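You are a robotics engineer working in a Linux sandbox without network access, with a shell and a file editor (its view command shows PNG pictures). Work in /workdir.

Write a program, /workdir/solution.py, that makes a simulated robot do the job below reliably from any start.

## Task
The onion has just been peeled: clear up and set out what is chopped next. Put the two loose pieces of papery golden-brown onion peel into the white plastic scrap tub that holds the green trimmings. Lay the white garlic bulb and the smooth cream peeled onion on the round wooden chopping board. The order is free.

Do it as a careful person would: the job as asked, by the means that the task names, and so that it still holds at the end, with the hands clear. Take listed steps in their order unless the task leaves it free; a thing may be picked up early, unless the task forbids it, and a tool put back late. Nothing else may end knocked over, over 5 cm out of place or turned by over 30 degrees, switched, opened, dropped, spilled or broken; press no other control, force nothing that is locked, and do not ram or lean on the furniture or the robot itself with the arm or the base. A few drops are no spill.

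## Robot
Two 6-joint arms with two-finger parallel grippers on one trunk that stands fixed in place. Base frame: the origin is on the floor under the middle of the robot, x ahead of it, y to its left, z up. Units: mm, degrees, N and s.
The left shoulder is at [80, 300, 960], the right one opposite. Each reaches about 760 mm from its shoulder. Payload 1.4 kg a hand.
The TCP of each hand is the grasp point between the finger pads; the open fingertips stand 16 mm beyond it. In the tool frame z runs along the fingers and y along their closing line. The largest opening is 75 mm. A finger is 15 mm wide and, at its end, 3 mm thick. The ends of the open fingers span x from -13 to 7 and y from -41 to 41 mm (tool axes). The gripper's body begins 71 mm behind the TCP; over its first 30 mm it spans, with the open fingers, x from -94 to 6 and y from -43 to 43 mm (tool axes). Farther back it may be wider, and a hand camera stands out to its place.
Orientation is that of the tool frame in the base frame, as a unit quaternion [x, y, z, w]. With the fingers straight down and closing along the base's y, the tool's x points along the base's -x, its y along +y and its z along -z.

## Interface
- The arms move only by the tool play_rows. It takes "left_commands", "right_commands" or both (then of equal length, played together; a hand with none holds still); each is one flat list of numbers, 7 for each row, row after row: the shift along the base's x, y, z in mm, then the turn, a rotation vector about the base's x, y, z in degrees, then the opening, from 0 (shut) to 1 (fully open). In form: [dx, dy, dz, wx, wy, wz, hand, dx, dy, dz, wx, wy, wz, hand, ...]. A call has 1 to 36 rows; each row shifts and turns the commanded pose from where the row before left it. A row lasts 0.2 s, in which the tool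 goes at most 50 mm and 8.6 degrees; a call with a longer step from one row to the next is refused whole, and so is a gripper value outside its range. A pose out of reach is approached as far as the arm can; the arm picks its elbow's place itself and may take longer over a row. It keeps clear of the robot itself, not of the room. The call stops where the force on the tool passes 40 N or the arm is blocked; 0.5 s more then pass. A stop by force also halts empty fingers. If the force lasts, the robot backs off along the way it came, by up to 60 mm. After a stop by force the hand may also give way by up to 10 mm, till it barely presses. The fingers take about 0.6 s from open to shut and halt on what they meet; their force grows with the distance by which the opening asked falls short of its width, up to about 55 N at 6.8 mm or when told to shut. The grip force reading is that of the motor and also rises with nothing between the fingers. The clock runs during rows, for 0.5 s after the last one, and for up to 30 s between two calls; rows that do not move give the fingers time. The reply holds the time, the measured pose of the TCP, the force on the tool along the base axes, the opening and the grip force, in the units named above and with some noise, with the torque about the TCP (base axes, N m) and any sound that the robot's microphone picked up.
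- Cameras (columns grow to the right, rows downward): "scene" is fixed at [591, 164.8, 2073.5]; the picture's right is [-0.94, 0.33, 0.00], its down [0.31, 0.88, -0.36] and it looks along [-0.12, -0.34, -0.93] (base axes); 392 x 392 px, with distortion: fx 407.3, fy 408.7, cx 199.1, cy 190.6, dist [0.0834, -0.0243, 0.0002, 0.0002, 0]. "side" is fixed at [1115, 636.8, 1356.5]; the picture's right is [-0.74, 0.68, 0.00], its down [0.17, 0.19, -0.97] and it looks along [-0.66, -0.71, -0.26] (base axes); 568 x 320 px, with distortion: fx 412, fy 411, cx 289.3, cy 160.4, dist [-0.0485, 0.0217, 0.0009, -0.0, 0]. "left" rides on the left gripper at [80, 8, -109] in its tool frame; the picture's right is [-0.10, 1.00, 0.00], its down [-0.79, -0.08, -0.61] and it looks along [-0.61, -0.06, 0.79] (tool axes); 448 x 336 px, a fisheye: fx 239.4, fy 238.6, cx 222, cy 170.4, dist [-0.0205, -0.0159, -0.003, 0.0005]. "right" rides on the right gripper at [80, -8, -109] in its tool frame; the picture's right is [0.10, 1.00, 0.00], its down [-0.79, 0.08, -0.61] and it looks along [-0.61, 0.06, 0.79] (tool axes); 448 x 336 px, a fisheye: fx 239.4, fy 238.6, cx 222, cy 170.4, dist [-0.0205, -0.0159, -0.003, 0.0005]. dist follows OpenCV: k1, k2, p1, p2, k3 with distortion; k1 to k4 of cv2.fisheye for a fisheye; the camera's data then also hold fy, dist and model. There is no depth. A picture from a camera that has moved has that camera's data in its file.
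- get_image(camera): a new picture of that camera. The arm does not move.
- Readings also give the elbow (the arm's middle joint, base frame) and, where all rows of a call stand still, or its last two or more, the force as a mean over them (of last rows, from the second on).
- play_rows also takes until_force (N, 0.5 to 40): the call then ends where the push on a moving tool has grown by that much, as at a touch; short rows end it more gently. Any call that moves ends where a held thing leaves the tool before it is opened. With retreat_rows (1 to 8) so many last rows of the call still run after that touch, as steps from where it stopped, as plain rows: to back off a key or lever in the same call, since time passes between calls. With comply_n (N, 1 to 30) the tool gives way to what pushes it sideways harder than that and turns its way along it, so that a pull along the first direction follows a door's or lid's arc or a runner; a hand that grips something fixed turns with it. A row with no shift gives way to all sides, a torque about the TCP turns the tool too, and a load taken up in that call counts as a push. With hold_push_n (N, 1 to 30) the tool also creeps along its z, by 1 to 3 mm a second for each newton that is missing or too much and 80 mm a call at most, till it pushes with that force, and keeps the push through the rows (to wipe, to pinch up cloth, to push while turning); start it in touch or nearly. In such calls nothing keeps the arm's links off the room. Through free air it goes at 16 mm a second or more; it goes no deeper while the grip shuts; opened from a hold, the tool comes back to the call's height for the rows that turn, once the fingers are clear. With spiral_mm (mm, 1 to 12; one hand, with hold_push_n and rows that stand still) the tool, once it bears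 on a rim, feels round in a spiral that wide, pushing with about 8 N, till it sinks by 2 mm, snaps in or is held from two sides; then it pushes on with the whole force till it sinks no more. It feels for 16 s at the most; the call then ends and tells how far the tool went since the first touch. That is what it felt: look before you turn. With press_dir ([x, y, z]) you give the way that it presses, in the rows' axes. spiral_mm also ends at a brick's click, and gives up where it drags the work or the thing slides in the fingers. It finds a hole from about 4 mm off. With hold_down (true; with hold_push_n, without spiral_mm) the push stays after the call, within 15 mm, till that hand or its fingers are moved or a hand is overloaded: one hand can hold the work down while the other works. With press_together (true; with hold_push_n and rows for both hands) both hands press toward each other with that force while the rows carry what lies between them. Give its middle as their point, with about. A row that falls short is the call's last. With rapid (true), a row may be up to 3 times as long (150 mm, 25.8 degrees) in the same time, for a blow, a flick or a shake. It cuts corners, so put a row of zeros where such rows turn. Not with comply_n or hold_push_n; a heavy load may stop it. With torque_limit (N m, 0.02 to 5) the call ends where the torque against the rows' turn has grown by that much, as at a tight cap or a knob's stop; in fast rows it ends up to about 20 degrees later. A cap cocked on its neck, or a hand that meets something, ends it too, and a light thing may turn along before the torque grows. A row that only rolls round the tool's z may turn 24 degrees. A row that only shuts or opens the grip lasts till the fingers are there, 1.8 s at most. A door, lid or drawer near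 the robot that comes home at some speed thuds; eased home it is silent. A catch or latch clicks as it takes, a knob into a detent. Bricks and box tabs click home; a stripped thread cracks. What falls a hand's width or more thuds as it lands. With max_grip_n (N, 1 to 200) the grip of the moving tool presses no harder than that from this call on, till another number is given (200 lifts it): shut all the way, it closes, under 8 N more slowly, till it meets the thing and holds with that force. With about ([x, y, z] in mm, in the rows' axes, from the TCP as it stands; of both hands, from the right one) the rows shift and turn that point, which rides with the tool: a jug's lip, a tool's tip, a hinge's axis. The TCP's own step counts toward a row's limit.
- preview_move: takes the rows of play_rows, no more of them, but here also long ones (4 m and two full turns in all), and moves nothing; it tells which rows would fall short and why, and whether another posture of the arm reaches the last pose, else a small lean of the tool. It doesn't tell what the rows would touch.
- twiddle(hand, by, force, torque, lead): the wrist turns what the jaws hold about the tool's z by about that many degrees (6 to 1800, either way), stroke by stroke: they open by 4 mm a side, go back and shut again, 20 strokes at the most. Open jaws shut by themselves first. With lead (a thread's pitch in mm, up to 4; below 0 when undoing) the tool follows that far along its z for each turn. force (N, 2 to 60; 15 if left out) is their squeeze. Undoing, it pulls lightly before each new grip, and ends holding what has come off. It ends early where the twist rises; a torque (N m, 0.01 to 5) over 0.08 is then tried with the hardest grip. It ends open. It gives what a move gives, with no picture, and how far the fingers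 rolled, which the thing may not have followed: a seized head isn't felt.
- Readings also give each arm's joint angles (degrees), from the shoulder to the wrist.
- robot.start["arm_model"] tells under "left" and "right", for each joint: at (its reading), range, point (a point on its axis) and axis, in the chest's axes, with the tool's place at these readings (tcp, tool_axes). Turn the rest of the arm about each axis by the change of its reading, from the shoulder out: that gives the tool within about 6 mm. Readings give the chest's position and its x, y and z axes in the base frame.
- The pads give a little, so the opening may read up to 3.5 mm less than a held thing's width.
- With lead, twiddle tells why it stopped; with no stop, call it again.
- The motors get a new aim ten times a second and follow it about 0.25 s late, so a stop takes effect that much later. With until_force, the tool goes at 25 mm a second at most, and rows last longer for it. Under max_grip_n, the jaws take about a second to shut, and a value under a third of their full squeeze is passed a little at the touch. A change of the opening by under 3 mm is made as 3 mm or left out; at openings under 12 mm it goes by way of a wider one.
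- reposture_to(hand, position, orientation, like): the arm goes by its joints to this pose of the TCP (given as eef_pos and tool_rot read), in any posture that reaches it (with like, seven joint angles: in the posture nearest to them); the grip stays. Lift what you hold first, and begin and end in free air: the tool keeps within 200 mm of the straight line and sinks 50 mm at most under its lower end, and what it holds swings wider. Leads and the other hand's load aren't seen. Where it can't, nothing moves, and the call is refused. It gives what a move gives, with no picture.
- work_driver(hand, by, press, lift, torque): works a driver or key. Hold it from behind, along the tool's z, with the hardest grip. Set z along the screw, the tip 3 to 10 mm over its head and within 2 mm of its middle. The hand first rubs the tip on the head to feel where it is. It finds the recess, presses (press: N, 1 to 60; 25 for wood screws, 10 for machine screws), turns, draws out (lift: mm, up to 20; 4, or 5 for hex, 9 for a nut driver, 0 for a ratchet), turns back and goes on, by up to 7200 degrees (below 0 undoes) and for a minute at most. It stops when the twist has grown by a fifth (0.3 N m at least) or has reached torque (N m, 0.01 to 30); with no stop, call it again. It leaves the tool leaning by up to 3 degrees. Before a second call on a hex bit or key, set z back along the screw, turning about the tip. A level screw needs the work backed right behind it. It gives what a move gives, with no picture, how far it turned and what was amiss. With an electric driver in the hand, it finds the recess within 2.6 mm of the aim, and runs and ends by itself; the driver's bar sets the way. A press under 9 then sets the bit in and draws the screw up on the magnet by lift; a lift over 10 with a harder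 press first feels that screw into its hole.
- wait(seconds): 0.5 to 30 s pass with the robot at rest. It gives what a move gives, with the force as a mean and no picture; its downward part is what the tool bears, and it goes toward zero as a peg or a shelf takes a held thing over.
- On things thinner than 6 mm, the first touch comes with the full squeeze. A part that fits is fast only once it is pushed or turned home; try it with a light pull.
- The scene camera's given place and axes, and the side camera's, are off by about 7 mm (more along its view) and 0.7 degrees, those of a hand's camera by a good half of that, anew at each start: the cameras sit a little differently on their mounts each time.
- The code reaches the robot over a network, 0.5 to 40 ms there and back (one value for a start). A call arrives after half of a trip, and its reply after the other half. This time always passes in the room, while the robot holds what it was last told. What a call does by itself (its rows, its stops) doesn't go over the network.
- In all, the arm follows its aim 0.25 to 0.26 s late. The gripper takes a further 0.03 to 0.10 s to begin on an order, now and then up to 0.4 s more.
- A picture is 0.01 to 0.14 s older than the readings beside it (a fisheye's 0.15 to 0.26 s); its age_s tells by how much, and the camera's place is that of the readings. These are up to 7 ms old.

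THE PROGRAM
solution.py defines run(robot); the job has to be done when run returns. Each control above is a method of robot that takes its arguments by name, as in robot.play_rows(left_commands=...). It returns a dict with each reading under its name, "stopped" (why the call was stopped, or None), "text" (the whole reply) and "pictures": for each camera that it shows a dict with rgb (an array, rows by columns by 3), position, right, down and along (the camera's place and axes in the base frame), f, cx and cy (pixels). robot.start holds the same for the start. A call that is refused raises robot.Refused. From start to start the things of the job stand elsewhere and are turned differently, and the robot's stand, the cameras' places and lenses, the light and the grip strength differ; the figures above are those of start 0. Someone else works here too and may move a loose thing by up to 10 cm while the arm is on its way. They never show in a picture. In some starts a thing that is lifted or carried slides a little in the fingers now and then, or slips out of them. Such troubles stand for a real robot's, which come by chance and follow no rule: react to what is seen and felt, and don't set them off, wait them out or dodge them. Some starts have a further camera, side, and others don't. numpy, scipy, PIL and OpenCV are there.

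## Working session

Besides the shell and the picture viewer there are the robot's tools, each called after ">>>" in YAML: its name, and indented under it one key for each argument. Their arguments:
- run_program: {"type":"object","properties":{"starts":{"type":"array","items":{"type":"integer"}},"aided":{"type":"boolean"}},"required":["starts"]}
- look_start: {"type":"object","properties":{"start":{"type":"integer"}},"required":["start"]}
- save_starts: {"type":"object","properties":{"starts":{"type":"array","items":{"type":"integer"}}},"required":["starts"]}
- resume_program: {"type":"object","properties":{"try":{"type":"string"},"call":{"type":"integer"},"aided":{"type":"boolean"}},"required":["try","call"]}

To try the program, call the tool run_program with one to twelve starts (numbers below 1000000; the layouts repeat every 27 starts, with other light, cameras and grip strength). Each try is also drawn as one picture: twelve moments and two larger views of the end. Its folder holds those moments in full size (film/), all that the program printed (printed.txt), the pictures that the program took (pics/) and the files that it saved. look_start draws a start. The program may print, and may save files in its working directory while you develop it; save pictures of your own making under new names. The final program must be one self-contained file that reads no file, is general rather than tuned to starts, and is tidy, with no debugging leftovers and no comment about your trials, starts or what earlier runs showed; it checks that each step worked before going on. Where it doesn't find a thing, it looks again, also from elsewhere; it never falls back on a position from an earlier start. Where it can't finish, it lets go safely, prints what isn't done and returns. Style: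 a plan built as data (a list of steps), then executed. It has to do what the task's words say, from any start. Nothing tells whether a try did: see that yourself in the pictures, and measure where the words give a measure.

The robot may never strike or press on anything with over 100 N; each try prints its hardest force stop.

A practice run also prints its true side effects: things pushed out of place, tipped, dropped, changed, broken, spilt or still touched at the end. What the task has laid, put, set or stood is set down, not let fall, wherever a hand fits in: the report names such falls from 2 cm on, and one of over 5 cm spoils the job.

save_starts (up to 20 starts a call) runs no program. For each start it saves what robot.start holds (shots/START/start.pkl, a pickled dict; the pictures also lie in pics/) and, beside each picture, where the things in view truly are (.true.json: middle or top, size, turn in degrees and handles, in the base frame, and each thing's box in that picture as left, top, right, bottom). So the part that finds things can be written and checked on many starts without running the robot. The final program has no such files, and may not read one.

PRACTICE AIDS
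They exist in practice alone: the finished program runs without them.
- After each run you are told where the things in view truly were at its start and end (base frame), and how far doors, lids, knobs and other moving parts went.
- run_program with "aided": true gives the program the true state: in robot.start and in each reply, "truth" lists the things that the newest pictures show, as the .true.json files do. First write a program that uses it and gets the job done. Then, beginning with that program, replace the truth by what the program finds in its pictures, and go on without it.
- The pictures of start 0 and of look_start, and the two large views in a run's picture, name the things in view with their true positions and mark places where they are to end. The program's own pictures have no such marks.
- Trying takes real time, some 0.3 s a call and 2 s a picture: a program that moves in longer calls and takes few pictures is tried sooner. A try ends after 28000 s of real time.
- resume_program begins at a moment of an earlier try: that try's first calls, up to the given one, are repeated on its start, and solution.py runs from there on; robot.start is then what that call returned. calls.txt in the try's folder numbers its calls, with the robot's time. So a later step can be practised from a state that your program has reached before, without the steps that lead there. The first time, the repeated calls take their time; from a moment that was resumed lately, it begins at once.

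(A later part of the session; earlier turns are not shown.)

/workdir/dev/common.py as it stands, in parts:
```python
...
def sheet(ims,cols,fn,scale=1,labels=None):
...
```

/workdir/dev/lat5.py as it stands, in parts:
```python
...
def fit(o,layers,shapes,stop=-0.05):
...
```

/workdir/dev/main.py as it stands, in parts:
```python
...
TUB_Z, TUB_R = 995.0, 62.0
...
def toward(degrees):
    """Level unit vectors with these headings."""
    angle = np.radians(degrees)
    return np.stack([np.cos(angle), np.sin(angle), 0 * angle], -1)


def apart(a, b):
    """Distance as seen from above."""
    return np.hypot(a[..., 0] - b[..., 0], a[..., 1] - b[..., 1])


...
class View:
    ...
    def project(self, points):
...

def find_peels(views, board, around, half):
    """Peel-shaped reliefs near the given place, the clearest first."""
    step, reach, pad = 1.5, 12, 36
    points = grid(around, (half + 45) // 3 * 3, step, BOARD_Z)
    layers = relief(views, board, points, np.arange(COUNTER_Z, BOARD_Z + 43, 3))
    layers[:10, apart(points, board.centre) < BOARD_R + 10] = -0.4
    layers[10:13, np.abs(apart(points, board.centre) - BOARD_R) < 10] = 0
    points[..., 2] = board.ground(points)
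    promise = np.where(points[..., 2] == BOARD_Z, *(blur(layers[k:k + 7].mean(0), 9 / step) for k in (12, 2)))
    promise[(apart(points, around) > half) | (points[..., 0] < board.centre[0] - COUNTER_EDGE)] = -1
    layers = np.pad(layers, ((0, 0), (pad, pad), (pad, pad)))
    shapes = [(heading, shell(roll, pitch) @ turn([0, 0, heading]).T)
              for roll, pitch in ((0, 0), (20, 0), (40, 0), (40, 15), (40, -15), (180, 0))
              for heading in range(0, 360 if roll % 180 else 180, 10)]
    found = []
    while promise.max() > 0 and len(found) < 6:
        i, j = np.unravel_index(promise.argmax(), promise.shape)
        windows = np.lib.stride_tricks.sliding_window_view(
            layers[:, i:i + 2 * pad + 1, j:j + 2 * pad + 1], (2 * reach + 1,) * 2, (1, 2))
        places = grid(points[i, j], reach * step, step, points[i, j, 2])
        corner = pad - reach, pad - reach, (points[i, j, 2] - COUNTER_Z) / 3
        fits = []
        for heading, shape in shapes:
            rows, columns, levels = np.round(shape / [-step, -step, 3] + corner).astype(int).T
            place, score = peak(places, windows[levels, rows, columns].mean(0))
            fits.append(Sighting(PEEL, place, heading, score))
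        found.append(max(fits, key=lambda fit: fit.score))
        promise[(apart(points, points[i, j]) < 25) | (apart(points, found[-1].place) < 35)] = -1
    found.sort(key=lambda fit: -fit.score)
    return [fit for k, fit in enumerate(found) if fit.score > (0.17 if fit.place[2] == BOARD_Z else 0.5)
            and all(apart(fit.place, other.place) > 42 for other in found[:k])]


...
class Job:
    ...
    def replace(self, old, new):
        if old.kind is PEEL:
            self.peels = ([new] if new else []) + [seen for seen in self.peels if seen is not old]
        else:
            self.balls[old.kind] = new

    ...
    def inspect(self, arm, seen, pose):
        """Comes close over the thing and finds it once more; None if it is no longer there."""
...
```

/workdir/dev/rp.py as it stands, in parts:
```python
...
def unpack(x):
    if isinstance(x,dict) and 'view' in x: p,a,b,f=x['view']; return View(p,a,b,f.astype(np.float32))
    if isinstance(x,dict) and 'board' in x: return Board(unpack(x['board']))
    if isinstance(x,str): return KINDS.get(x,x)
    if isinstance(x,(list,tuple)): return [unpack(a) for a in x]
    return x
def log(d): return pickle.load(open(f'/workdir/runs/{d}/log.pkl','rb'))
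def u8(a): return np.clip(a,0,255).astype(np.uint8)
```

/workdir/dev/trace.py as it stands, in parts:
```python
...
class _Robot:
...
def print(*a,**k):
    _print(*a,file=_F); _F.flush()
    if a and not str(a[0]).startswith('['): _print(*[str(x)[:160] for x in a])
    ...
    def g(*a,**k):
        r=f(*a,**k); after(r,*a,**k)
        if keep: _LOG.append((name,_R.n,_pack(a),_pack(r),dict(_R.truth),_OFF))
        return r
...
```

```bash
cd /workdir; cat > dev/g_stats.py <<'EOF'
import sys,glob,re
for d in sorted(sum([glob.glob('runs/%s*'%a) for a in sys.argv[1:]],[])):
    try: L=[l.rstrip() for l in open(d+'/trace.txt') if 'locate' not in l]
    except Exception: L=[l.rstrip() for l in open(d+'/printed.txt') if 'locate' not in l]
    print('==',d)
    last=None;g=None;i=0
    for i,l in enumerate(L):
        if ' peels ' in l: last=l
        if ' ball ' in l: last=None
        if ' grasp ' in l: g=l
        if re.search(r'settle',l) and last and i+1<len(L) and ('opening 0 ->' in L[i+1] or L[i+1].startswith('   !')) and ' grasp ' in ''.join(L[i-2:i]):
            m=re.search(r'peel \[(.*?)\] h(\d+) s([\d.]+) ERR \[(.*?)\] (\S+) \(tilt (\d+)',last)
            gm=re.search(r'grasp (\w+) \[(.*?)\] (\S+)',g); p=[float(x) for x in gm[2].split()]
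            out=[]
            for k in L[i+1:]:
                if 'STOCK' in k: break
                if 'opening 0 ->' in k and not out: out.append('w'+k.split('->')[1])
                if k.startswith('   !'): out.append('LEFT@'+k.split()[1]+'r'+k.split()[5])
                if 'shows_peel' in k: out.append('TUB'+k.split()[-1])
                if 'missed' in k or 'slipped' in k: out.append(k[:30])
                mm=re.search(r'opening (\d+) ->',k)
                if mm and int(mm[1])>0 and not any(o.startswith('rel') for o in out): out.append('rel%d'%(int(mm[1])-8))
            if m:
                z=float(m[1].split()[2]); h=int(m[2]); yaw=h-float(m[5])
                print(l.split()[0],gm[1][0],'z%d'%z,'ptilt',m[6],'h',h,'off %.0f'%((p[3]-yaw+90)%180-90),'tilt %.0f'%p[4],'op',gm[3],'err',m[4],'|',*out)
EOF
python3 dev/g_stats.py 007 008
```

```text
== runs/007_start0
[27 r z940 ptilt 0 h 90 off -25 tilt 44 op 75.0 err -0.8 -3.4 | w 40.0 grip 5.8 rel40 TUBTrue
[65 r z940 ptilt 36 h 150 off 28 tilt 36 op 75.0 err -0.8  3.  | w 38.5 grip 6.3 rel38 TUBTrue
== runs/007_start1
[25 l z940 ptilt 0 h 20 off 0 tilt 32 op 75.0 err -0.9  0.3 | w 40.6 grip 8.5 rel41
[61 r z910 ptilt 0 h 170 off 4 tilt 32 op 66 err 0.3 2.7 | w 40.9 grip 6.3 rel41 TUBTrue
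[110 l z940 ptilt 36 h 120 off -82 tilt 44 op 75.0 err 3.6 0.9 | w 0.9 grip 0.2 the fingers missed the onion p rel1
[137 l z940 ptilt 36 h 160 off -4 tilt 36 op 66 err -0.3  5.8 | w 36.5 grip 6.8 rel36 TUBTrue
== runs/007_start4
[27 l z940 ptilt 0 h 60 off -24 tilt 44 op 75.0 err -0.1 -0.2 | w 40.3 grip 6.9 rel40
[61 r z910 ptilt 37 h 340 off -16 tilt 36 op 75.0 err  8.2 -3.3 | LEFT@62r3 rel25
[88 r z910 ptilt 37 h 340 off -18 tilt 36 op 75.0 err  7.2 -4.8 | w 25.0 grip 4.8 rel25 TUBTrue
[130 l z940 ptilt 36 h 40 off -2 tilt 24 op 75.0 err  1.5 -3.7 | w 36.7 grip 3.8 rel37
[170 r z910 ptilt 36 h 10 off 19 tilt 24 op 75.0 err  15.1 -10.7 | w 38.7 grip 5.2 rel39 TUBTrue
== runs/007_start5
[23 l z940 ptilt 0 h 190 off 15 tilt 32 op 75.0 err  0. -2. | w 17.2 grip 5.6 rel17 TUBTrue
[67 l z940 ptilt 36 h 310 off 11 tilt 44 op 58 err  1.5 -3.  | w 37.4 grip 6.0 rel37 TUBTrue
== runs/008_start110
[24 l z940 ptilt 0 h 80 off -31 tilt 40 op 75.0 err -6.8 -4.9 | w 35.1 grip 5.9 rel35
[59 r z910 ptilt 37 h 190 off -2 tilt 24 op 75.0 err -11.4  -1.1 | w 31.4 grip 4.3 LEFT@63r5 rel0
[87 l z910 ptilt 37 h 330 off -20 tilt 44 op 58 err -7.6 -7.7 | w 17.8 grip 3.3 rel18
[122 r z910 ptilt 37 h 340 off -18 tilt 32 op 66 err -5.3 -9.1 | w 24.5 grip 7.9 rel24 TUBTrue
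[164 l z940 ptilt 36 h 210 off -15 tilt 28 op 75.0 err -5.8  1.7 | w 34.0 grip 3.1 LEFT@167r4 rel4
[192 l z940 ptilt 36 h 220 off -7 tilt 28 op 75.0 err -4.7  0.7 | LEFT@193r3 rel22
[218 l z940 ptilt 33 h 200 off -3 tilt 28 op 75.0 err -5.7  0.7 | w 37.0 grip 4.8 rel37
[253 r z910 ptilt 33 h 160 off -12 tilt 44 op 66 err -7.  -5.1 | w 35.1 grip 6.1 LEFT@257r4 the onion peel has slipped fro rel0
== runs/008_start111
[28 l z940 ptilt 36 h 10 off 1 tilt 36 op 75.0 err -1.9 -0.  | w 35.9 grip 5.3 LEFT@37r2 the onion peel has slipped fro rel0
[66 r z940 ptilt 36 h 40 off 2 tilt 24 op 75.0 err -1.6 -2.4 | w 37.1 grip 4.5 rel37 TUBTrue
[108 r z940 ptilt 0 h 160 off 7 tilt 44 op 75.0 err -6.3 -1.  | w 35.2 grip 5.8 rel35 TUBTrue
== runs/008_start114
[25 r z940 ptilt 0 h 10 off -0 tilt 36 op 75.0 err -1.6 -2.5 | w 38.2 grip 6.4 rel38 TUBTrue
[68 l z940 ptilt 36 h 210 off -27 tilt 32 op 75.0 err -0.7  2.4 | w 35.5 grip 5.6 LEFT@76r2 rel18
[111 r z940 ptilt 36 h 200 off 7 tilt 44 op 75.0 err -1.2 -0.1 | w 37.8 grip 7.0 rel38 TUBTrue
== runs/008_start115
[25 r z940 ptilt 0 h 180 off 20 tilt 44 op 75.0 err -3.8  0.1 | w 39.7 grip 5.5 rel40 TUBTrue
[67 r z940 ptilt 36 h 260 off -39 tilt 44 op 75.0 err -1.4  8.1 | w 0.0 grip 0.0 the fingers missed the onion p rel0
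[98 r z940 ptilt 36 h 190 off 40 tilt 44 op 75.0 err -4.4  6.7 | w 39.5 grip 6.2 LEFT@102r16 the onion peel has slipped fro rel0
[131 r z910 ptilt 29 h 330 off 22 tilt 20 op 75.0 err -5.5 -0.7 | w 36.5 grip 2.9 rel36 TUBTrue
== runs/008_start116
[23 l z940 ptilt 0 h 200 off 14 tilt 24 op 75.0 err 2.8 0.  | w 40.0 grip 5.7 rel40
[86 l z940 ptilt 31 h 20 off 8 tilt 24 op 75.0 err -0.7 -2.6 | w 35.0 grip 6.2 rel35
[146 l z940 ptilt 31 h 30 off 14 tilt 24 op 75.0 err -1.2 -4.1 | w 34.2 grip 6.9 rel34
[205 l z940 ptilt 31 h 30 off 13 tilt 24 op 75.0 err -0.3 -3.5 | w 34.2 grip 6.2 rel34
[263 l z940 ptilt 31 h 30 off 13 tilt 24 op 75.0 err -1.7 -3.7 | w 34.2 grip 6.5 rel34
[326 l z940 ptilt 31 h 30 off 12 tilt 24 op 75.0 err -0.7 -3.2 | w 34.2 grip 6.0 rel34
[389 l z940 ptilt 31 h 30 off 12 tilt 24 op 75.0 err -2.3 -3.1 | w 34.4 grip 4.8 rel34
[457 l z940 ptilt 31 h 30 off 12 tilt 24 op 75.0 err -1.3 -3.5 | w 34.7 grip 4.3 rel34
[517 l z940 ptilt 31 h 30 off 12 tilt 24 op 75.0 err -1.7 -4.1 | w 34.4 grip 6.8 rel34 TUBTrue
[555 l z940 ptilt 36 h 120 off 13 tilt 40 op 75.0 err 5.7 5.4 | LEFT@556r3 rel0
[583 l z940 ptilt 36 h 90 off -41 tilt 44 op 75.0 err  6.8 -0.5 | w 35.8 grip 5.7 LEFT@586r4 the onion peel has slipped fro rel5
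[620 l z940 ptilt 36 h 50 off -26 tilt 36 op 75.0 err  5.2 -3.3 | w 18.5 grip 4.4 rel18 TUBTrue
== runs/008_start117
[25 l z940 ptilt 0 h 0 off 10 tilt 36 op 75.0 err -0.  1. | w 40.6 grip 8.6 rel41
[59 r z910 ptilt 0 h 140 off 12 tilt 40 op 66 err -0.7  5.3 | w 40.3 grip 7.4 rel40 TUBTrue
[97 l z940 ptilt 36 h 220 off -22 tilt 24 op 75.0 err -5.   4.7 | w 35.5 grip 6.6 LEFT@101r16 the onion peel has slipped fro rel0
== runs/008_start118
[22 l z940 ptilt 0 h 10 off 2 tilt 24 op 66 err -1.7  1.2 | w 40.1 grip 6.3 rel40
[57 r z910 ptilt 31 h 200 off 25 tilt 24 op 75.0 err -4.9  7.4 | w 34.4 grip 4.7 rel34 TUBTrue
[100 l z940 ptilt 36 h 70 off -53 tilt 44 op 75.0 err 1.6 3.4 | w 35.1 grip 4.6 rel35 TUBTrue
== runs/008_start119
[26 r z940 ptilt 0 h 70 off -46 tilt 44 op 75.0 err -0.6  2.  | w 37.4 grip 6.0 rel37 TUBTrue
[63 r z940 ptilt 36 h 260 off -16 tilt 40 op 75.0 err -1.1  4.9 | w 34.0 grip 5.9 rel34 TUBTrue
== runs/008_start120
[22 r z940 ptilt 0 h 140 off 43 tilt 44 op 75.0 err 1.1 0.5 | w 12.7 grip 2.8 the onion peel has slipped fro rel6
[56 r z940 ptilt 36 h 10 off 45 tilt 44 op 75.0 err 4.5 1.  | LEFT@57r3 rel21
[85 r z940 ptilt 37 h 80 off -42 tilt 40 op 75.0 err 5.5 3.9 | w 5.8 grip 6.0 the fingers missed the onion p rel6
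[113 r z940 ptilt 37 h 60 off -3 tilt 40 op 75.0 err  0.5 -3.5 | w 6.2 grip 4.8 the fingers missed the onion p rel6
[141 r z940 ptilt 37 h 40 off -1 tilt 44 op 75.0 err  1.6 -2.1 | w 6.0 grip 6.0 the fingers missed the onion p rel6
[170 r z940 ptilt 37 h 20 off -8 tilt 44 op 75.0 err  5.1 -0.6 | w 0.0 grip 13.0 the fingers missed the onion p rel0
[200 r z940 ptilt 35 h 340 off 28 tilt 44 op 75.0 err 2.1 0.9 | w 6.7 grip 5.4 the fingers missed the onion p rel7
[227 r z940 ptilt 37 h 0 off 17 tilt 44 op 66 err  0.  -0.5 | w 6.0 grip 5.9 the fingers missed the onion p rel6
[253 r z940 ptilt 37 h 0 off 18 tilt 44 op 58 err 0.1 0.7 | w 5.5 grip 6.4 the fingers missed the onion p rel6
== runs/008_start121
[23 l z940 ptilt 0 h 60 off -27 tilt 32 op 75.0 err  4.8 -2.2 | w 42.6 grip 3.2 LEFT@27r9 the onion peel has slipped fro rel0
[58 l z910 ptilt 37 h 0 off -25 tilt 36 op 75.0 err -6.   6.6 | w 12.5 grip 5.4 rel12
[94 r z910 ptilt 37 h 170 off -5 tilt 32 op 75.0 err -1.8  5.9 | w 35.1 grip 5.8 rel35 TUBTrue
[137 l z940 ptilt 36 h 0 off -9 tilt 36 op 75.0 err -0.6 -0.6 | w 25.0 grip 4.2 LEFT@140r4 rel6
[165 l z940 ptilt 36 h 10 off 1 tilt 32 op 75.0 err  1.9 -1.2 | w 37.2 grip 5.8 rel37 TUBTrue
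```

```bash
cd /workdir; cut -c1-200 runs/008_start116/trace.txt | grep -v "spots" | sed -n '1,75p'
```

```text
[3 t4] STOCK board [592.5 339.9 940. ] tub [ 408.5 -144.1  995. ]  ERR [0. 2.] | onion [470.5  58.9 910. ] h0 s1.00 ERR [2. 1.] | None |
[5 t10]   locate WIDE 0.70 d [16.6 -7.7  1.5] [-0.8  2.9 -1.1]
[5 t10] employ left shift [ 12.3 -10.9  -3.9] twist [-0.5  3.  -1.1] mount [0. 0. 0.]
[7 t17]   locate  0.81 d [-5.5  8.6  1.6] [ 0.6 -0.1 -0.4]
[9 t19]   locate  0.79 d [-0.2 -2.2  0.1] [-0.1 -0.1 -0.1]
[11 t22]   locate  0.68 d [ 0.5 -1.3 -0.3] [-0.2  0.1  0. ]
[11 t22]  peels peel [528.3 203.4 940. ] h20 s0.48 ERR [ 2.8 -1.5] 15 (tilt 0) | peel [588.3 312.9 940. ] h100 s0.40 ERR [5.8 4. ] -21 (tilt 36) |
[11 t22]  grasp left [524.5 202.2 960.   18.3  24. ] 75.0 cost 0.5
[11 t22] employ left shift [ 6.9 -6.1 -2.7] twist [-0.1  3.  -1.6] mount [-2.7 -5.   4.6]
[14 t27]   locate  0.62 d [ 0.  -0.7 -0.3] [ 0.4  0.2 -0. ]
[16 t29]   locate  0.62 d [ 0.3  1.5 -0.1] [ 0.1 -0.   0.2]
[18 t30]   locate  0.57 d [ 0.  -1.7 -0.5] [-0.1  0.1 -0.2]
[18 t30]  peels peel [528.3 204.9 940. ] h200 s0.46 ERR [2.8 0. ] 15 (tilt 0) |
[18 t30]  grasp left [524.5 203.7 960.   18.5  24. ] 75.0 cost 0.5
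[20 t33]   settle [508.3 198.2 998.4  18.5  24. ] off [-0.5  0.8 -2.3 -0.1 -0.4] F [ 2.2 -2.1  0.2]
[23 t37]   settle [524.5 203.7 960.   18.5  24. ] off [-0.4  0.2 -0.2  0.2  0.2] F [-5.5 -0.4 -0.6]
[24 t41]   opening 0 -> 40.0 grip 5.7
[25 t42]   opening 0 -> 40.0 grip 5.3
[28 t49]   locate  FAILED
[28 t49]  tub [ 408.5 -160.1  995. ] 0.44  ERR [  0. -14.]
[31 t53]   settle [ 407.3 -158.5 1033.   -52.9   44. ] off [-1.   0.2  2.8  0.3  0.6] F [-0.7 -0.5  0.7]
[32 t53]   locate  FAILED
[32 t53]  tub None 0.35 
[34 t55]   locate  FAILED
[34 t55]  tub [ 409.5 -159.1  995. ] 0.43  ERR [  1. -13.]
[38 t60]   settle [ 408.3 -157.5 1033.   -52.7   40. ] off [ 0.7 -2.  -2.1  0.  -0.1] F [ 2.1 -2.1  2.1]
[39 t60]   locate  FAILED
[39 t60]  tub None 0.35 
[41 t62]   locate  FAILED
[41 t62]  tub [ 410.5 -160.1  995. ] 0.43  ERR [  2. -14.]
[43 t65]   settle [ 409.3 -158.5 1033.   -52.7   44. ] off [-0.2 -0.2 -2.2  0.2 -0.4] F [ 1.8 -2.3  1.8]
[44 t65]   locate  FAILED
[44 t65]  tub None 0.33 
[46 t68]   locate  FAILED
[46 t68]  tub [ 409.5 -159.1  995. ] 0.42  ERR [  1. -13.]
[50 t73]   settle [ 408.3 -157.5 1033.   -52.7   40. ] off [-0.1 -0.4  0.9 -0.   0.3] F [-4.8  5.4 -3.2]
[51 t73]   locate  FAILED
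[51 t73]  tub None 0.34 
the tub does not show under the hand
[53 t78]   locate  0.45 d [-0.1  0.7  0.1] [-0.1 -0.1 -0. ]
[57 t83]   settle [524.7 204.7 960.1  18.7  24.3] off [ 0.1 -0.1 -0.2  0.   0.3] F [-1.4 -0.7  1.6]
[58 t84]   opening 48 -> 48.2 grip 0.1
[59 t85]   opening 75 -> 75.0 grip 0.0
[61 t88]   opening 83 -> 75.0 grip 0.1
[62 t90]   opening 85 -> 75.0 grip 0.0
[64 t93]   opening 75 -> 75.0 grip 0.2
[65 t94]   opening 75 -> 75.0 grip 0.1
[67 t97] STOCK board [592.4 340.  940. ] tub [ 408.4 -144.   995. ]  ERR [0. 2.] | onion [470.4  59.  910. ] h0 s1.00 ERR [2. 1.] | bulb [387.4 503.  910. ] h0 s0.69 ERR [11.  3.] | peel [528.3 204.9 
[67 t97] employ left shift [ 6.9 -5.9 -3.6] twist [ 0.2  3.3 -1.6] mount [-2.8 -5.1  4.7]
[69 t103]   locate  0.81 d [-0.5  3.7  0.7] [-0.1 -0.2  0.3]
[71 t105]   locate  0.80 d [-0.3 -2.9 -0.1] [-0.2 -0.  -0.3]
[73 t107]   locate  0.68 d [ 0.8 -0.8 -0.1] [-0.2  0.   0.1]
[73 t107]  peels peel [529.8 198.9 940. ] h20 s0.49 ERR [-0.7 -1.1] 10 (tilt 31) | peel [588.3 312.9 940. ] h100 s0.39 ERR [5.8 3.9] -21 (tilt 36) |
[73 t107]  grasp left [526.  197.7 960.   17.9  24. ] 75.0 cost 0.5
[73 t107] employ left shift [ 7.2 -6.3 -2.6] twist [-0.2  3.  -1.5] mount [-3.  -5.4  4.6]
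[76 t112]   locate  0.61 d [-0.6 -0.4 -0.6] [ 0.5  0.2 -0.1]
[78 t114]   locate  0.63 d [0.3 1.8 0.2] [ 0.1 -0.1  0.2]
[80 t116]   locate  0.59 d [-0.3 -1.5 -0.7] [-0.   0.1 -0.2]
[80 t116]  peels peel [529.8 197.4 940. ] h20 s0.48 ERR [-0.7 -2.6] 10 (tilt 31) |
[80 t116]  grasp left [526.  196.2 960.   17.7  24. ] 75.0 cost 0.5
[82 t118]   settle [509.7 191.  998.4  17.7  24. ] off [-2.3 -0.3 -1.7  0.3 -0.5] F [-2.6  1.  -2.4]
[86 t123]   settle [526.  196.2 960.   17.7  24. ] off [ 0.2  0.4 -0.5  0.3  0.5] F [ 0.3 -0.1  4.4]
[87 t127]   opening 0 -> 35.0 grip 6.2
[88 t128]   opening 0 -> 35.0 grip 5.9
[91 t135]   locate  FAILED
[91 t135]  tub [ 408.4 -159.   995. ] 0.43  ERR [  0. -13.]
[95 t140]   settle [ 408.4 -159.  1033.   -52.8   44. ] off [-0.7  0.3  0.6  0.1  0.4] F [-0.4  2.   1.7]
[96 t140]   locate  FAILED
[96 t140]  tub None 0.34 
[98 t142]   locate  FAILED
[98 t142]  tub [ 408.4 -159.   995. ] 0.43  ERR [  0. -13.]
[100 t146]   settle [ 408.4 -159.  1033.   -52.8   44. ] off [-2.4  0.3 -2.   0.1 -0.4] F [ 2.  -2.9  2.6]
[101 t146]   locate  FAILED
[101 t146]  tub None 0.34 
[103 t148]   locate  FAILED
```

View /workdir/runs/008_start116/film.png

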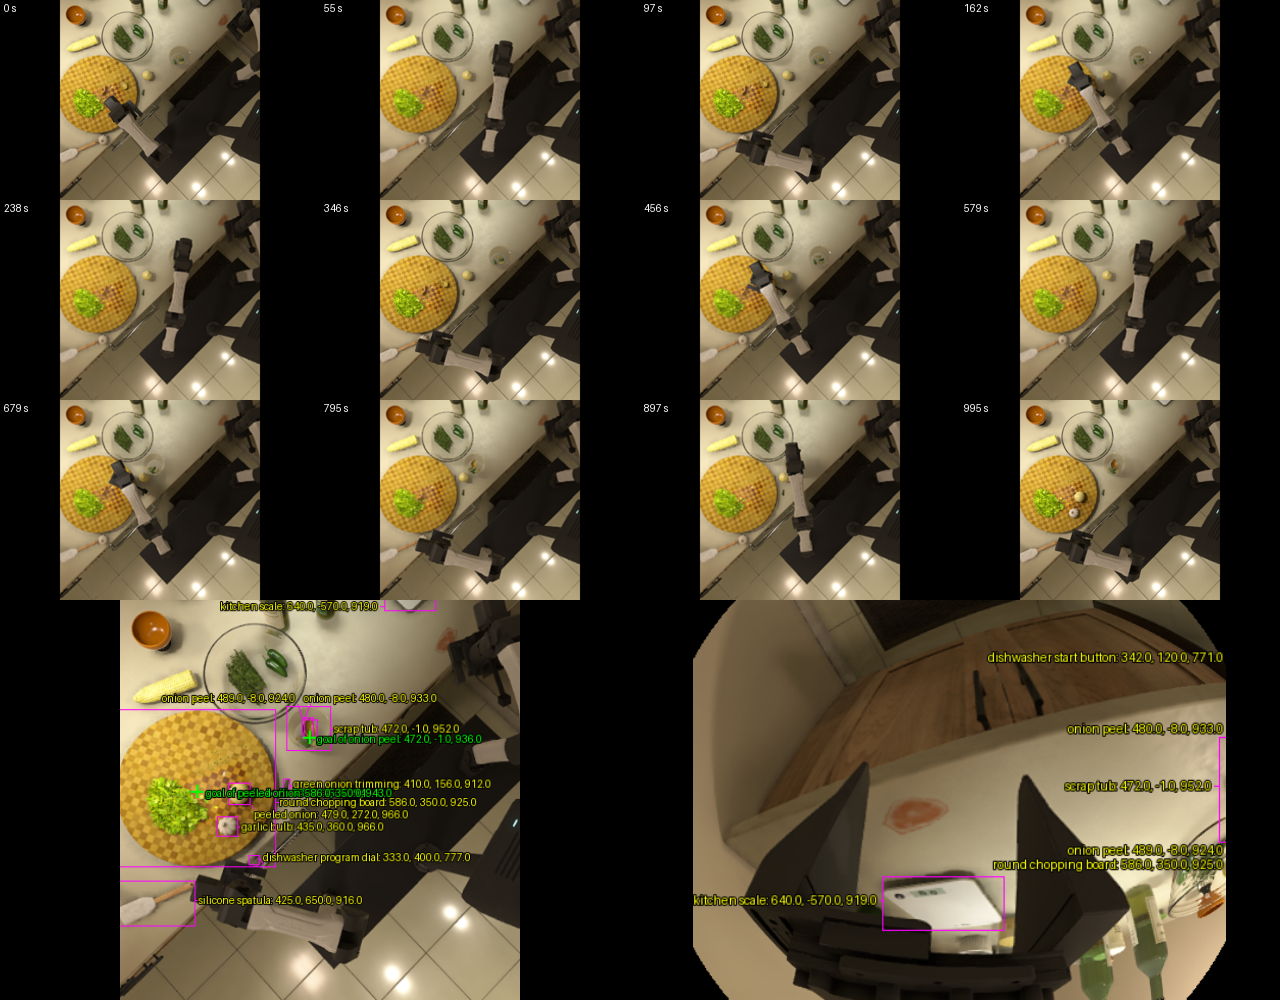

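```bash
cd /workdir; grep -n "STOCK\|tub" runs/008_start116/trace.txt | cut -c1-110 | grep -v "None 0\.[23]" | awk 'NR>14' | head -70; cat dev/t_tubp.py; cat dev/rp.py
```

```text
120:[157 t226]  tub [ 408.5 -160.   995. ] 0.43  ERR [  0. -14.]
125:[165 t234]  tub [ 408.5 -158.   995. ] 0.43  ERR [  0. -12.]
130:[171 t240]  tub [ 410.5 -159.   995. ] 0.43  ERR [  2. -13.]
134:the tub does not show under the hand
141:[187 t264] STOCK board [592.6 340.  940. ] tub [ 408.6 -144.   995. ]  ERR [0. 2.] | onion [470.6  59.  91
160:[210 t301]  tub [ 408.6 -160.   995. ] 0.44  ERR [  0. -14.]
165:[215 t306]  tub [ 408.6 -160.   995. ] 0.42  ERR [  0. -14.]
170:[221 t313]  tub [ 408.6 -160.   995. ] 0.43  ERR [  0. -14.]
175:[226 t318]  tub [ 409.6 -160.   995. ] 0.44  ERR [  1. -14.]
179:the tub does not show under the hand
188:[245 t346] STOCK board [592.4 340.1 940. ] tub [ 408.4 -143.9  995. ]  ERR [0. 2.] | onion [470.4  59.1 91
207:[268 t383]  tub [ 407.4 -159.9  995. ] 0.43  ERR [ -1. -14.]
212:[276 t391]  tub [ 408.4 -159.9  995. ] 0.42  ERR [  0. -14.]
217:[282 t397]  tub [ 408.4 -159.9  995. ] 0.42  ERR [  0. -14.]
222:[288 t404]  tub [ 409.4 -160.9  995. ] 0.42  ERR [  1. -15.]
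226:the tub does not show under the hand
235:[308 t433] STOCK board [592.5 340.1 940. ] tub [ 408.5 -143.9  995. ]  ERR [0. 2.] | onion [470.5  58.1 91
254:[331 t469]  tub [ 407.5 -159.9  995. ] 0.44  ERR [ -1. -14.]
259:[339 t478]  tub [ 408.5 -160.9  995. ] 0.43  ERR [  0. -15.]
264:[345 t484]  tub [ 409.5 -158.9  995. ] 0.43  ERR [  1. -13.]
269:[351 t490]  tub [ 408.5 -160.9  995. ] 0.42  ERR [  0. -15.]
273:the tub does not show under the hand
282:[370 t519] STOCK board [592.6 340.  940. ] tub [ 408.6 -144.   995. ]  ERR [0. 2.] | onion [470.6  59.  91
301:[394 t556]  tub [ 408.6 -159.   995. ] 0.44  ERR [  0. -13.]
306:[402 t564]  tub [ 408.6 -161.   995. ] 0.42  ERR [  0. -15.]
311:[409 t572]  tub [ 408.6 -159.   995. ] 0.42  ERR [  0. -13.]
316:[416 t579]  tub [ 408.6 -159.   995. ] 0.42  ERR [  0. -13.]
320:the tub does not show under the hand
329:[438 t610] STOCK board [592.5 340.  940. ] tub [ 408.5 -144.   995. ]  ERR [0. 2.] | onion [470.5  59.  91
348:[462 t648]  tub [ 407.5 -159.   995. ] 0.43  ERR [ -1. -13.]
353:[468 t654]  tub [ 408.5 -159.   995. ] 0.43  ERR [  0. -13.]
358:[476 t662]  tub [ 408.5 -159.   995. ] 0.42  ERR [  0. -13.]
363:[482 t669]  tub [ 408.5 -158.   995. ] 0.42  ERR [  0. -12.]
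367:the tub does not show under the hand
374:[500 t694] STOCK board [592.5 340.  940. ] tub [480.5  -8.  995. ]  ERR [-1.  1.] | onion [475.5  82.  910
393:[522 t730]  tub [481.5 -10.  995. ] 0.55  ERR [ 0. -1.]
396:[526 t734]  tub [481.5 -11.  995. ] 0.52  ERR [ 0. -2.]
405:[537 t751] STOCK board [592.6 340.  940. ] tub [478.6  -8.  995. ]  ERR [0. 3.] | onion [475.6  82.  910. 
427:[563 t795] STOCK board [592.4 340.  940. ] tub [478.4  -8.  995. ]  ERR [0. 3.] | onion [475.4  82.  910. 
454:[600 t851] STOCK board [592.7 340.  940. ] tub [478.7  -8.  995. ]  ERR [0. 3.] | onion [475.7  82.  910. 
473:[625 t892]  tub [478.7 -10.  995. ] 0.71  ERR [0. 1.]
476:[628 t896]  tub [478.7 -11.  995. ] 0.72  ERR [0. 0.]
485:[642 t916] STOCK board [592.6 340.1 940. ] tub [478.6  -7.9 995. ]  ERR [0. 3.] | onion [474.6  81.1 910. 
503:[666 t956] STOCK board [592.5 340.1 940. ] tub [478.5  -7.9 995. ]  ERR [0. 3.] | onion [492.5 266.1 940. 
521:[689 t995] STOCK board [592.5 340.  940. ] tub [478.5  -8.  995. ]  ERR [0. 3.] | onion [492.5 266.  940. 
from rp import *
ims=[];lab=[]
for d in sys.argv[1:]:
    for e in log(d):
        if e[0]=='shows_peel':
            v,b,tub=unpack(e[2]); points=grid(tub,TUB_R,1,COUNTER_Z+25)
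            red,blue,_=np.moveaxis(v.sample(points,v.tints(b.centre)),-1,0)
            brown=(red>0.12)&(blue<-0.3)&v.sees(points)&(apart(points,tub)<TUB_R-8)
            im=u8(v.rgb); 
            for p in v.project(points[brown][::12]).astype(int): im[p[1],p[0]]=(0,0,255)
            for p in v.project(tub+TUB_R*toward(np.arange(0,360,6))).astype(int): cv2.circle(im,tuple(p),0,(255,0,0))
            ims.append(im[:260,80:368]); lab.append(f'{d[9:]} {brown.sum()}')
sheet(ims,4,'/tmp/a.png',1,lab)
from common import load,truth,pickle,glob,sheet
from main import *
import sys,time
np.set_printoptions(precision=1,suppress=True,linewidth=220)
KINDS={k.name:k for k in (PEEL,ONION,GARLIC)}
def unpack(x):
    if isinstance(x,dict) and 'view' in x: p,a,b,f=x['view']; return View(p,a,b,f.astype(np.float32))
    if isinstance(x,dict) and 'board' in x: return Board(unpack(x['board']))
    if isinstance(x,str): return KINDS.get(x,x)
    if isinstance(x,(list,tuple)): return [unpack(a) for a in x]
    return x
def log(d): return pickle.load(open(f'/workdir/runs/{d}/log.pkl','rb'))
def u8(a): return np.clip(a,0,255).astype(np.uint8)
```

```bash
cd /workdir; sed -n '360,376p' runs/008_start116/trace.txt | cut -c1-200; sed -n '482,501p' runs/008_start116/calls.txt | tr '\n' ';'; cd dev; cat > t_a.py <<'EOF'
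from rp import *
ims=[];lab=[]
L=[e for e in log('008_start116') if e[0]=='find_tub']
for e in L[:6]:
    v,b,around,half=unpack(e[2])
    if not v.fisheye: continue
    im=u8(v.rgb); t=np.array(e[4]['scrap tub'][0]['centre'])+(e[5] if e[5] is not None else 0); t[2]=TUB_Z
    im[v.free==0]//=2
    for p in v.project(t+TUB_R*toward(np.arange(0,360,10))).astype(int): cv2.circle(im,tuple(p),0,(255,0,0))
    ims.append(im); lab.append(str(e[1])+' '+str(e[3]))
sheet(ims[:4],2,'/tmp/a.png',1.4,lab)
EOF
python3 t_a.py
```

```text
[480 t666]   locate  FAILED
[480 t666]  tub None 0.33 
[482 t669]   locate  FAILED
[482 t669]  tub [ 408.5 -158.   995. ] 0.42  ERR [  0. -12.]
[487 t675]   settle [ 404.9 -153.3 1033.   -52.7   40. ] off [-0.3 -0.2 -0.6  0.  -0.4] F [-2.7  1.9 -2.9]
[488 t675]   locate  FAILED
[488 t675]  tub None 0.37 
the tub does not show under the hand
[490 t680]   locate  0.50 d [ 0.3 -0.2  0.3] [ 0. -0. -0.]
[493 t684]   settle [522.6 190.6 960.   22.8  24.7] off [-0.3 -0.7  0.7  0.1  0.5] F [ 0.3 -1.1  1. ]
[494 t685]   opening 42 -> 42.6 grip 0.0
[495 t686]   opening 75 -> 74.5 grip 0.0
[497 t690]   opening 75 -> 74.5 grip 0.1
[498 t691]   opening 75 -> 74.5 grip 0.0
[500 t694] STOCK board [592.5 340.  940. ] tub [480.5  -8.  995. ]  ERR [-1.  1.] | onion [475.5  82.  910. ] h0 s1.00 ERR [1. 2.] | bulb [397.5 481.  910. ] h0 s0.52 ERR [ 21. -19.] | peel [525.3 191
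[500 t694]   spots peel [522.7 190.  940. ] h0 s0.90 ERR [-2.8 -4. ] -11 (tilt 31) | peel [603.7 239.4 940. ] h0 s0.47 ERR [ 21.2 -69.6] 59 (tilt 36) | peel [583.9 332.2 940. ] h0 s0.44 ERR [ 1.4 23.2
[500 t694] employ left shift [ 6.7 -5.8 -3.6] twist [ 0.4  3.4 -1.6] mount [-2.6 -5.2  4.7]
482 668.7 s get_image;483 670.9 s play_rows;484 671.8 s play_rows;485 672.7 s play_rows;486 673.6 s play_rows;487 674.6 s play_rows;488 674.6 s get_image;489 679.5 s play_rows;490 679.5 s get_image;491 681.2 s play_rows;492 682.5 s play_rows;493 683.6 s play_rows;494 685.0 s play_rows;495 686.3 s play_rows;496 688.4 s play_rows;497 689.6 s play_rows;498 690.7 s play_rows;499 694.5 s play_rows;500 694.5 s get_image;501 699.8 s play_rows;
```

View /tmp/a.png

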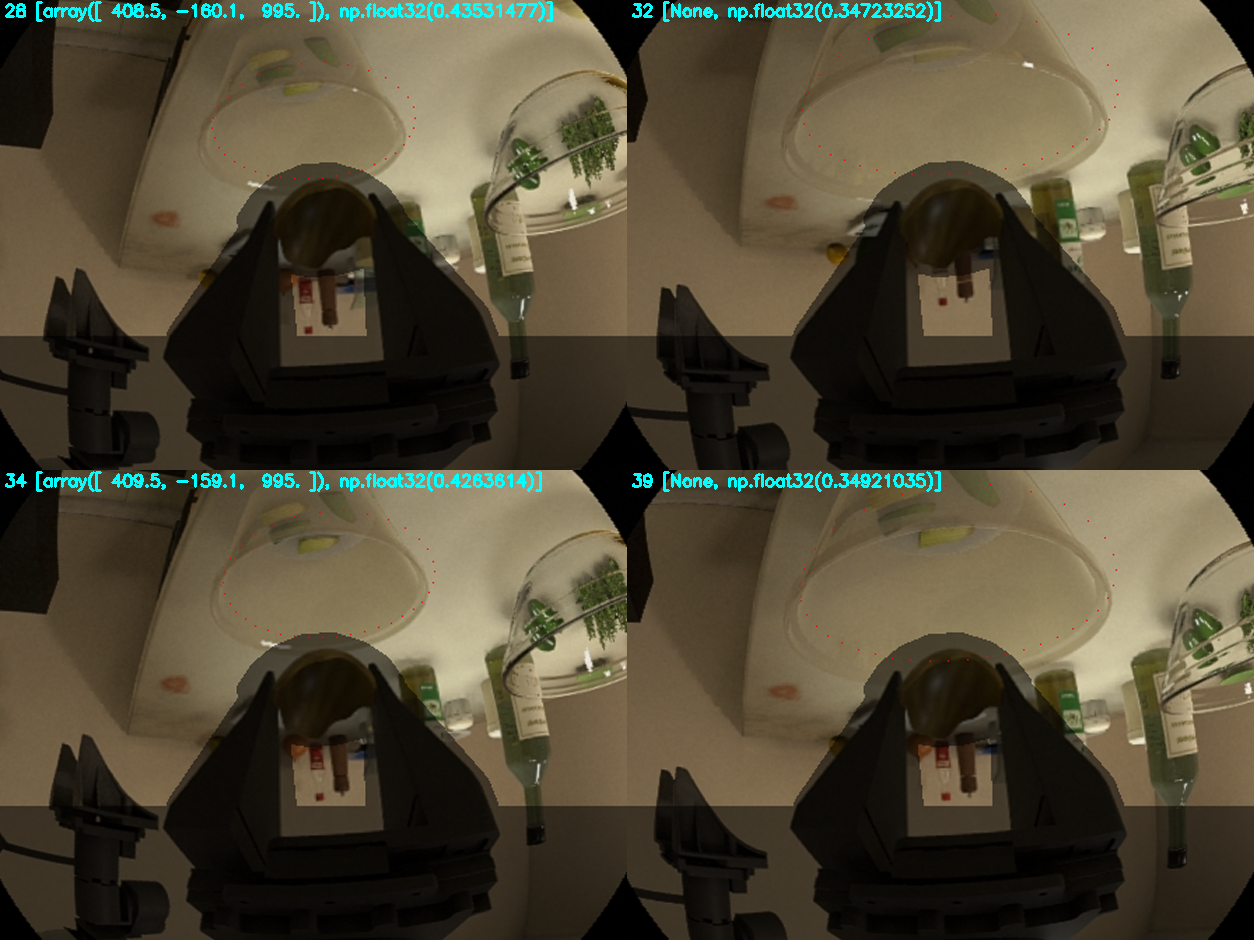

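```bash
cd /workdir/dev; cat t_p7.py | head -40; cat > t_side.py <<'EOF'
from rp import *
import main,inspect,os
src=inspect.getsource(main.find_peels)
src=src.replace("shapes = [(heading, shell","shapes = [((heading,roll,pitch), shell").replace("found.append(max(fits, key=lambda fit: fit.score))","found.append(max(fits, key=lambda fit: fit.score)); ALL[id(found[-1])]=fits")
ALL={}; main.ALL=ALL; exec(src,main.__dict__)
out=[]
for d in sorted(os.listdir('/workdir/runs')):
    if not os.path.exists(f'/workdir/runs/{d}/log.pkl') or d<'007': continue
    B=None; seen=set()
    for e in log(d):
        if e[0]!='find_peels' or e[2][3]>50: continue
        vs=unpack(e[2][0]); B=unpack(e[2][1])
        F=main.find_peels(vs,B,e[2][2],e[2][3])
        if not F: continue
        f=F[0]; t=min(e[4]['onion peel'],key=lambda t:apart(np.array(t['centre'])+e[5],f.place))
        fits=ALL[id(f)]; h,r,p=f.heading
        def best(c): return max([g.score for g in fits if c(*g.heading)])
        dif=lambda a:abs((a-h+180)%360-180)
        same=best(lambda a,b,c:b==40 and dif(a)<45); opp=best(lambda a,b,c:b==40 and dif(a)>135); flat=best(lambda a,b,c:b==0)
        print(d[3:],e[1],'z',int(f.place[2]),'tilt',t['tilt'],'dyaw %4.0f'%((h-t['yaw']+90)%360-90),'roll',r,p,'s %.2f same %.2f opp %.2f flat %.2f'%(f.score,same,opp,flat),flush=True)
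EOF
time python3 t_side.py
```

```text
from cases import *
import main
src=open('main.py').read().replace('fit.score > 0.18','fit.score > 0.0'); exec(src[src.index('def find_peels'):src.index('# '+'-'*88+' obstacles')])
def hide(V,b,T,off):
    for n,k in (('peeled onion',ONION),('garlic bulb',GARLIC)):
        if n in T:
            c=np.array(T[n][0]['centre'])+off
            for v in V: v.hide(c+(k.radius+4)*unit(np.array([p for p in itertools.product((-1,0,1),repeat=3) if any(p)],float)))
E={};FP=[]
def score(tag,found,P,around,half,near):
    for c,yaw,t in P:
        if apart(c,around)>half-(0 if near else 30): continue
        f=[f for f in found if apart(f.place,c)<25]
        if not f: print('   missed',tag,t,c,apart(c,around)); continue
        f=f[0]; e=(turn([0,0,-yaw])@(f.place-c))[:2]
        E.setdefault((c[2]<935,near,t>0),[]).append([*e,(f.heading-yaw+90)%180-90,100*f.score])
    FP.extend((round(100*float(f.score)),tag,tuple(f.place.astype(int).tolist())) for f in found if all(apart(f.place,c)>25 for c,_,_ in P))
if __name__=='__main__':
  t0=time.time()
  for c in pickle.load(open('/tmp/cases.pkl','rb'))[:36]:
    b=Board(c['board'].scene); score(c['tag'],find_peels(c['views']+[b.scene],b,c['around'],c['half']),c['T'],c['around'],c['half'],c['near'])
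  for d in sorted(glob.glob('/workdir/runs/0*/log.pkl')):
    if d.split('/')[-2]<'006': continue
    seen=set()
    for name,n,a,r,T,off in pickle.load(open(d,'rb')):
        if name!='find_peels' or off is None: continue
        V,b,around,half=unpack(a)[:4]
        key=tuple(np.round(V[0].position/25))+tuple(np.round(V[2].position/25))+tuple(t['yaw']//10 for t in T['onion peel'])
        if key in seen: continue
        seen.add(key); hide(V,b,T,off)
        P=[(np.array(t['centre'])+off,t['yaw'],t['tilt']) for t in T['onion peel']]
        score(d.split('/')[-2]+'_%d'%n,find_peels(V,b,around,half),P,around,half,half<50)
  for k in sorted(E):
    a=np.array(E[k]); print('counter' if k[0] else 'board  ','near' if k[1] else 'surv','tilted' if k[2] else 'level ',len(a),'mean',a.mean(0),'sd',a.std(0),'low',np.sort(a[:,3])[:3])
  print('FP',sorted(FP)[::-1][:8],time.time()-t0)
_start0 18 z 940 tilt 0 dyaw  180 roll 0 0 s 0.53 same 0.48 opp 0.38 flat 0.53
_start0 61 z 940 tilt 36 dyaw   10 roll 40 -15 s 0.30 same 0.30 opp 0.16 flat 0.18
_start1 18 z 940 tilt 0 dyaw  178 roll 0 0 s 0.53 same 0.43 opp 0.49 flat 0.53
_start1 54 z 910 tilt 0 dyaw   -7 roll 0 0 s 1.03 same 0.97 opp 0.96 flat 1.03
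_start1 96 z 940 tilt 36 dyaw    3 roll 40 -15 s 0.24 same 0.24 opp 0.12 flat 0.12
_start1 103 z 940 tilt 36 dyaw  -17 roll 20 0 s 0.53 same 0.53 opp 0.38 flat 0.45
_start1 132 z 940 tilt 36 dyaw   -4 roll 40 -15 s 0.38 same 0.38 opp 0.19 flat 0.18
_start4 18 z 940 tilt 0 dyaw    3 roll 20 0 s 0.58 same 0.50 opp 0.50 flat 0.57
_start4 56 z 910 tilt 37 dyaw  -28 roll 40 15 s 0.94 same 0.94 opp 0.74 flat 0.76
_start4 83 z 910 tilt 37 dyaw  -30 roll 40 15 s 0.94 same 0.94 opp 0.77 flat 0.78
_start4 123 z 940 tilt 36 dyaw    2 roll 40 -15 s 0.38 same 0.38 opp 0.15 flat 0.24
_start4 157 z 910 tilt 36 dyaw   14 roll 40 15 s 0.62 same 0.62 opp 0.59 flat 0.62
_start4 164 z 910 tilt 36 dyaw   14 roll 40 15 s 0.72 same 0.72 opp 0.65 flat 0.68
_start5 18 z 940 tilt 0 dyaw   14 roll 20 0 s 0.48 same 0.46 opp 0.41 flat 0.47
_start5 61 z 940 tilt 36 dyaw   -5 roll 40 0 s 0.51 same 0.51 opp 0.48 flat 0.41
_start110 18 z 940 tilt 0 dyaw  181 roll 20 0 s 0.58 same 0.53 opp 0.37 flat 0.57
_start110 54 z 910 tilt 37 dyaw   -1 roll 40 -15 s 0.83 same 0.83 opp 0.71 flat 0.79
_start110 81 z 910 tilt 37 dyaw    9 roll 40 -15 s 0.96 same 0.96 opp 0.57 flat 0.72
_start110 114 z 910 tilt 37 dyaw  -28 roll 40 15 s 0.87 same 0.87 opp 0.75 flat 0.73
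_start110 157 z 940 tilt 36 dyaw  -13 roll 40 0 s 0.42 same 0.42 opp 0.21 flat 0.30
_start110 187 z 940 tilt 36 dyaw   -2 roll 40 -15 s 0.50 same 0.50 opp 0.34 flat 0.42
_start110 213 z 940 tilt 33 dyaw    1 roll 40 0 s 0.47 same 0.47 opp 0.28 flat 0.35
_start110 247 z 910 tilt 33 dyaw  -16 roll 40 15 s 0.89 same 0.89 opp 0.71 flat 0.84
_start111 21 z 940 tilt 36 dyaw    2 roll 40 -15 s 0.52 same 0.52 opp 0.37 flat 0.37
_start111 62 z 940 tilt 36 dyaw    4 roll 40 -15 s 0.41 same 0.41 opp 0.21 flat 0.28
_start111 99 z 940 tilt 0 dyaw   -4 roll 40 15 s 0.32 same 0.32 opp 0.24 flat 0.31
_start114 18 z 940 tilt 0 dyaw   -4 roll 0 0 s 0.63 same 0.54 opp 0.54 flat 0.63
_start114 64 z 940 tilt 36 dyaw  -18 roll 20 0 s 0.50 same 0.48 opp 0.41 flat 0.46
_start114 106 z 940 tilt 36 dyaw   -2 roll 40 -15 s 0.31 same 0.31 opp 0.26 flat 0.26
_start115 21 z 940 tilt 0 dyaw   11 roll 20 0 s 0.58 same 0.56 opp 0.44 flat 0.57
_start115 59 z 940 tilt 36 dyaw  -21 roll 40 -15 s 0.19 same 0.19 opp 0.07 flat 0.14
_start115 90 z 940 tilt 36 dyaw   27 roll 40 -15 s 0.40 same 0.40 opp 0.29 flat 0.33
_start115 127 z 910 tilt 29 dyaw  197 roll 40 15 s 1.00 same 1.00 opp 0.78 flat 0.84
_start116 18 z 940 tilt 0 dyaw   15 roll 20 0 s 0.46 same 0.45 opp 0.38 flat 0.46
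_start116 80 z 940 tilt 31 dyaw  190 roll 40 15 s 0.48 same 0.48 opp 0.27 flat 0.30
_start116 141 z 940 tilt 31 dyaw  200 roll 40 15 s 0.46 same 0.46 opp 0.28 flat 0.31
_start116 200 z 940 tilt 31 dyaw  200 roll 40 15 s 0.41 same 0.41 opp 0.25 flat 0.27
_start116 258 z 940 tilt 31 dyaw  200 roll 40 15 s 0.43 same 0.43 opp 0.26 flat 0.28
_start116 321 z 940 tilt 31 dyaw  199 roll 40 15 s 0.39 same 0.39 opp 0.23 flat 0.25
_start116 383 z 940 tilt 31 dyaw  199 roll 40 15 s 0.36 same 0.36 opp 0.24 flat 0.23
_start116 451 z 940 tilt 31 dyaw  199 roll 40 15 s 0.39 same 0.39 opp 0.23 flat 0.23
_start116 513 z 940 tilt 31 dyaw  199 roll 40 15 s 0.37 same 0.37 opp 0.24 flat 0.23
_start116 550 z 940 tilt 36 dyaw   -1 roll 40 -15 s 0.27 same 0.27 opp 0.10 flat 0.12
_start116 576 z 940 tilt 36 dyaw  -10 roll 40 0 s 0.41 same 0.41 opp 0.27 flat 0.32
_start116 613 z 940 tilt 36 dyaw  -15 roll 40 0 s 0.49 same 0.49 opp 0.23 flat 0.28
_start117 18 z 940 tilt 0 dyaw    9 roll 20 0 s 0.57 same 0.55 opp 0.51 flat 0.57
_start117 54 z 910 tilt 0 dyaw  176 roll 0 0 s 0.97 same 0.87 opp 0.90 flat 0.97
_start117 93 z 940 tilt 36 dyaw  -16 roll 40 -15 s 0.41 same 0.41 opp 0.29 flat 0.33
_start118 18 z 940 tilt 0 dyaw    9 roll 20 0 s 0.46 same 0.44 opp 0.42 flat 0.45
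_start118 51 z 910 tilt 31 dyaw  201 roll 40 0 s 0.97 same 0.97 opp 0.81 flat 0.93
_start118 92 z 940 tilt 36 dyaw  -20 roll 40 0 s 0.38 same 0.38 opp 0.10 flat 0.23
_start119 18 z 940 tilt 0 dyaw  160 roll 20 0 s 0.62 same 0.56 opp 0.44 flat 0.60
_start119 59 z 940 tilt 36 dyaw   -3 roll 40 -15 s 0.38 same 0.38 opp 0.15 flat 0.22
_start120 18 z 940 tilt 0 dyaw    5 roll 20 0 s 0.65 same 0.60 opp 0.52 flat 0.62
_start120 48 z 940 tilt 36 dyaw  215 roll 180 0 s 0.42 same 0.27 opp 0.36 flat 0.31
_start120 78 z 940 tilt 37 dyaw  -19 roll 40 0 s 0.42 same 0.42 opp 0.11 flat 0.19
_start120 108 z 940 tilt 37 dyaw    8 roll 40 -15 s 0.44 same 0.44 opp 0.27 flat 0.29
_start120 136 z 940 tilt 37 dyaw    2 roll 40 -15 s 0.54 same 0.54 opp 0.28 flat 0.37
_start120 163 z 940 tilt 37 dyaw  -12 roll 40 0 s 0.53 same 0.53 opp 0.33 flat 0.44
_start120 192 z 940 tilt 35 dyaw   -7 roll 40 0 s 0.55 same 0.55 opp 0.48 flat 0.45
_start120 222 z 940 tilt 37 dyaw    3 roll 40 -15 s 0.43 same 0.43 opp 0.35 flat 0.37
_start120 249 z 940 tilt 37 dyaw   -1 roll 40 0 s 0.58 same 0.58 opp 0.48 flat 0.49
_start121 18 z 940 tilt 0 dyaw  166 roll 20 0 s 0.55 same 0.49 opp 0.35 flat 0.52
_start121 52 z 910 tilt 37 dyaw  170 roll 180 0 s 0.64 same 0.62 opp 0.61 flat 0.61
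_start121 87 z 910 tilt 37 dyaw  -14 roll 40 -15 s 0.81 same 0.81 opp 0.57 flat 0.71
_start121 130 z 940 tilt 36 dyaw   -8 roll 40 0 s 0.50 same 0.50 opp 0.17 flat 0.28
_start121 160 z 940 tilt 36 dyaw    1 roll 40 -15 s 0.51 same 0.51 opp 0.25 flat 0.40
real	0m23.358s
user	0m21.680s
sys	0m1.179s
```

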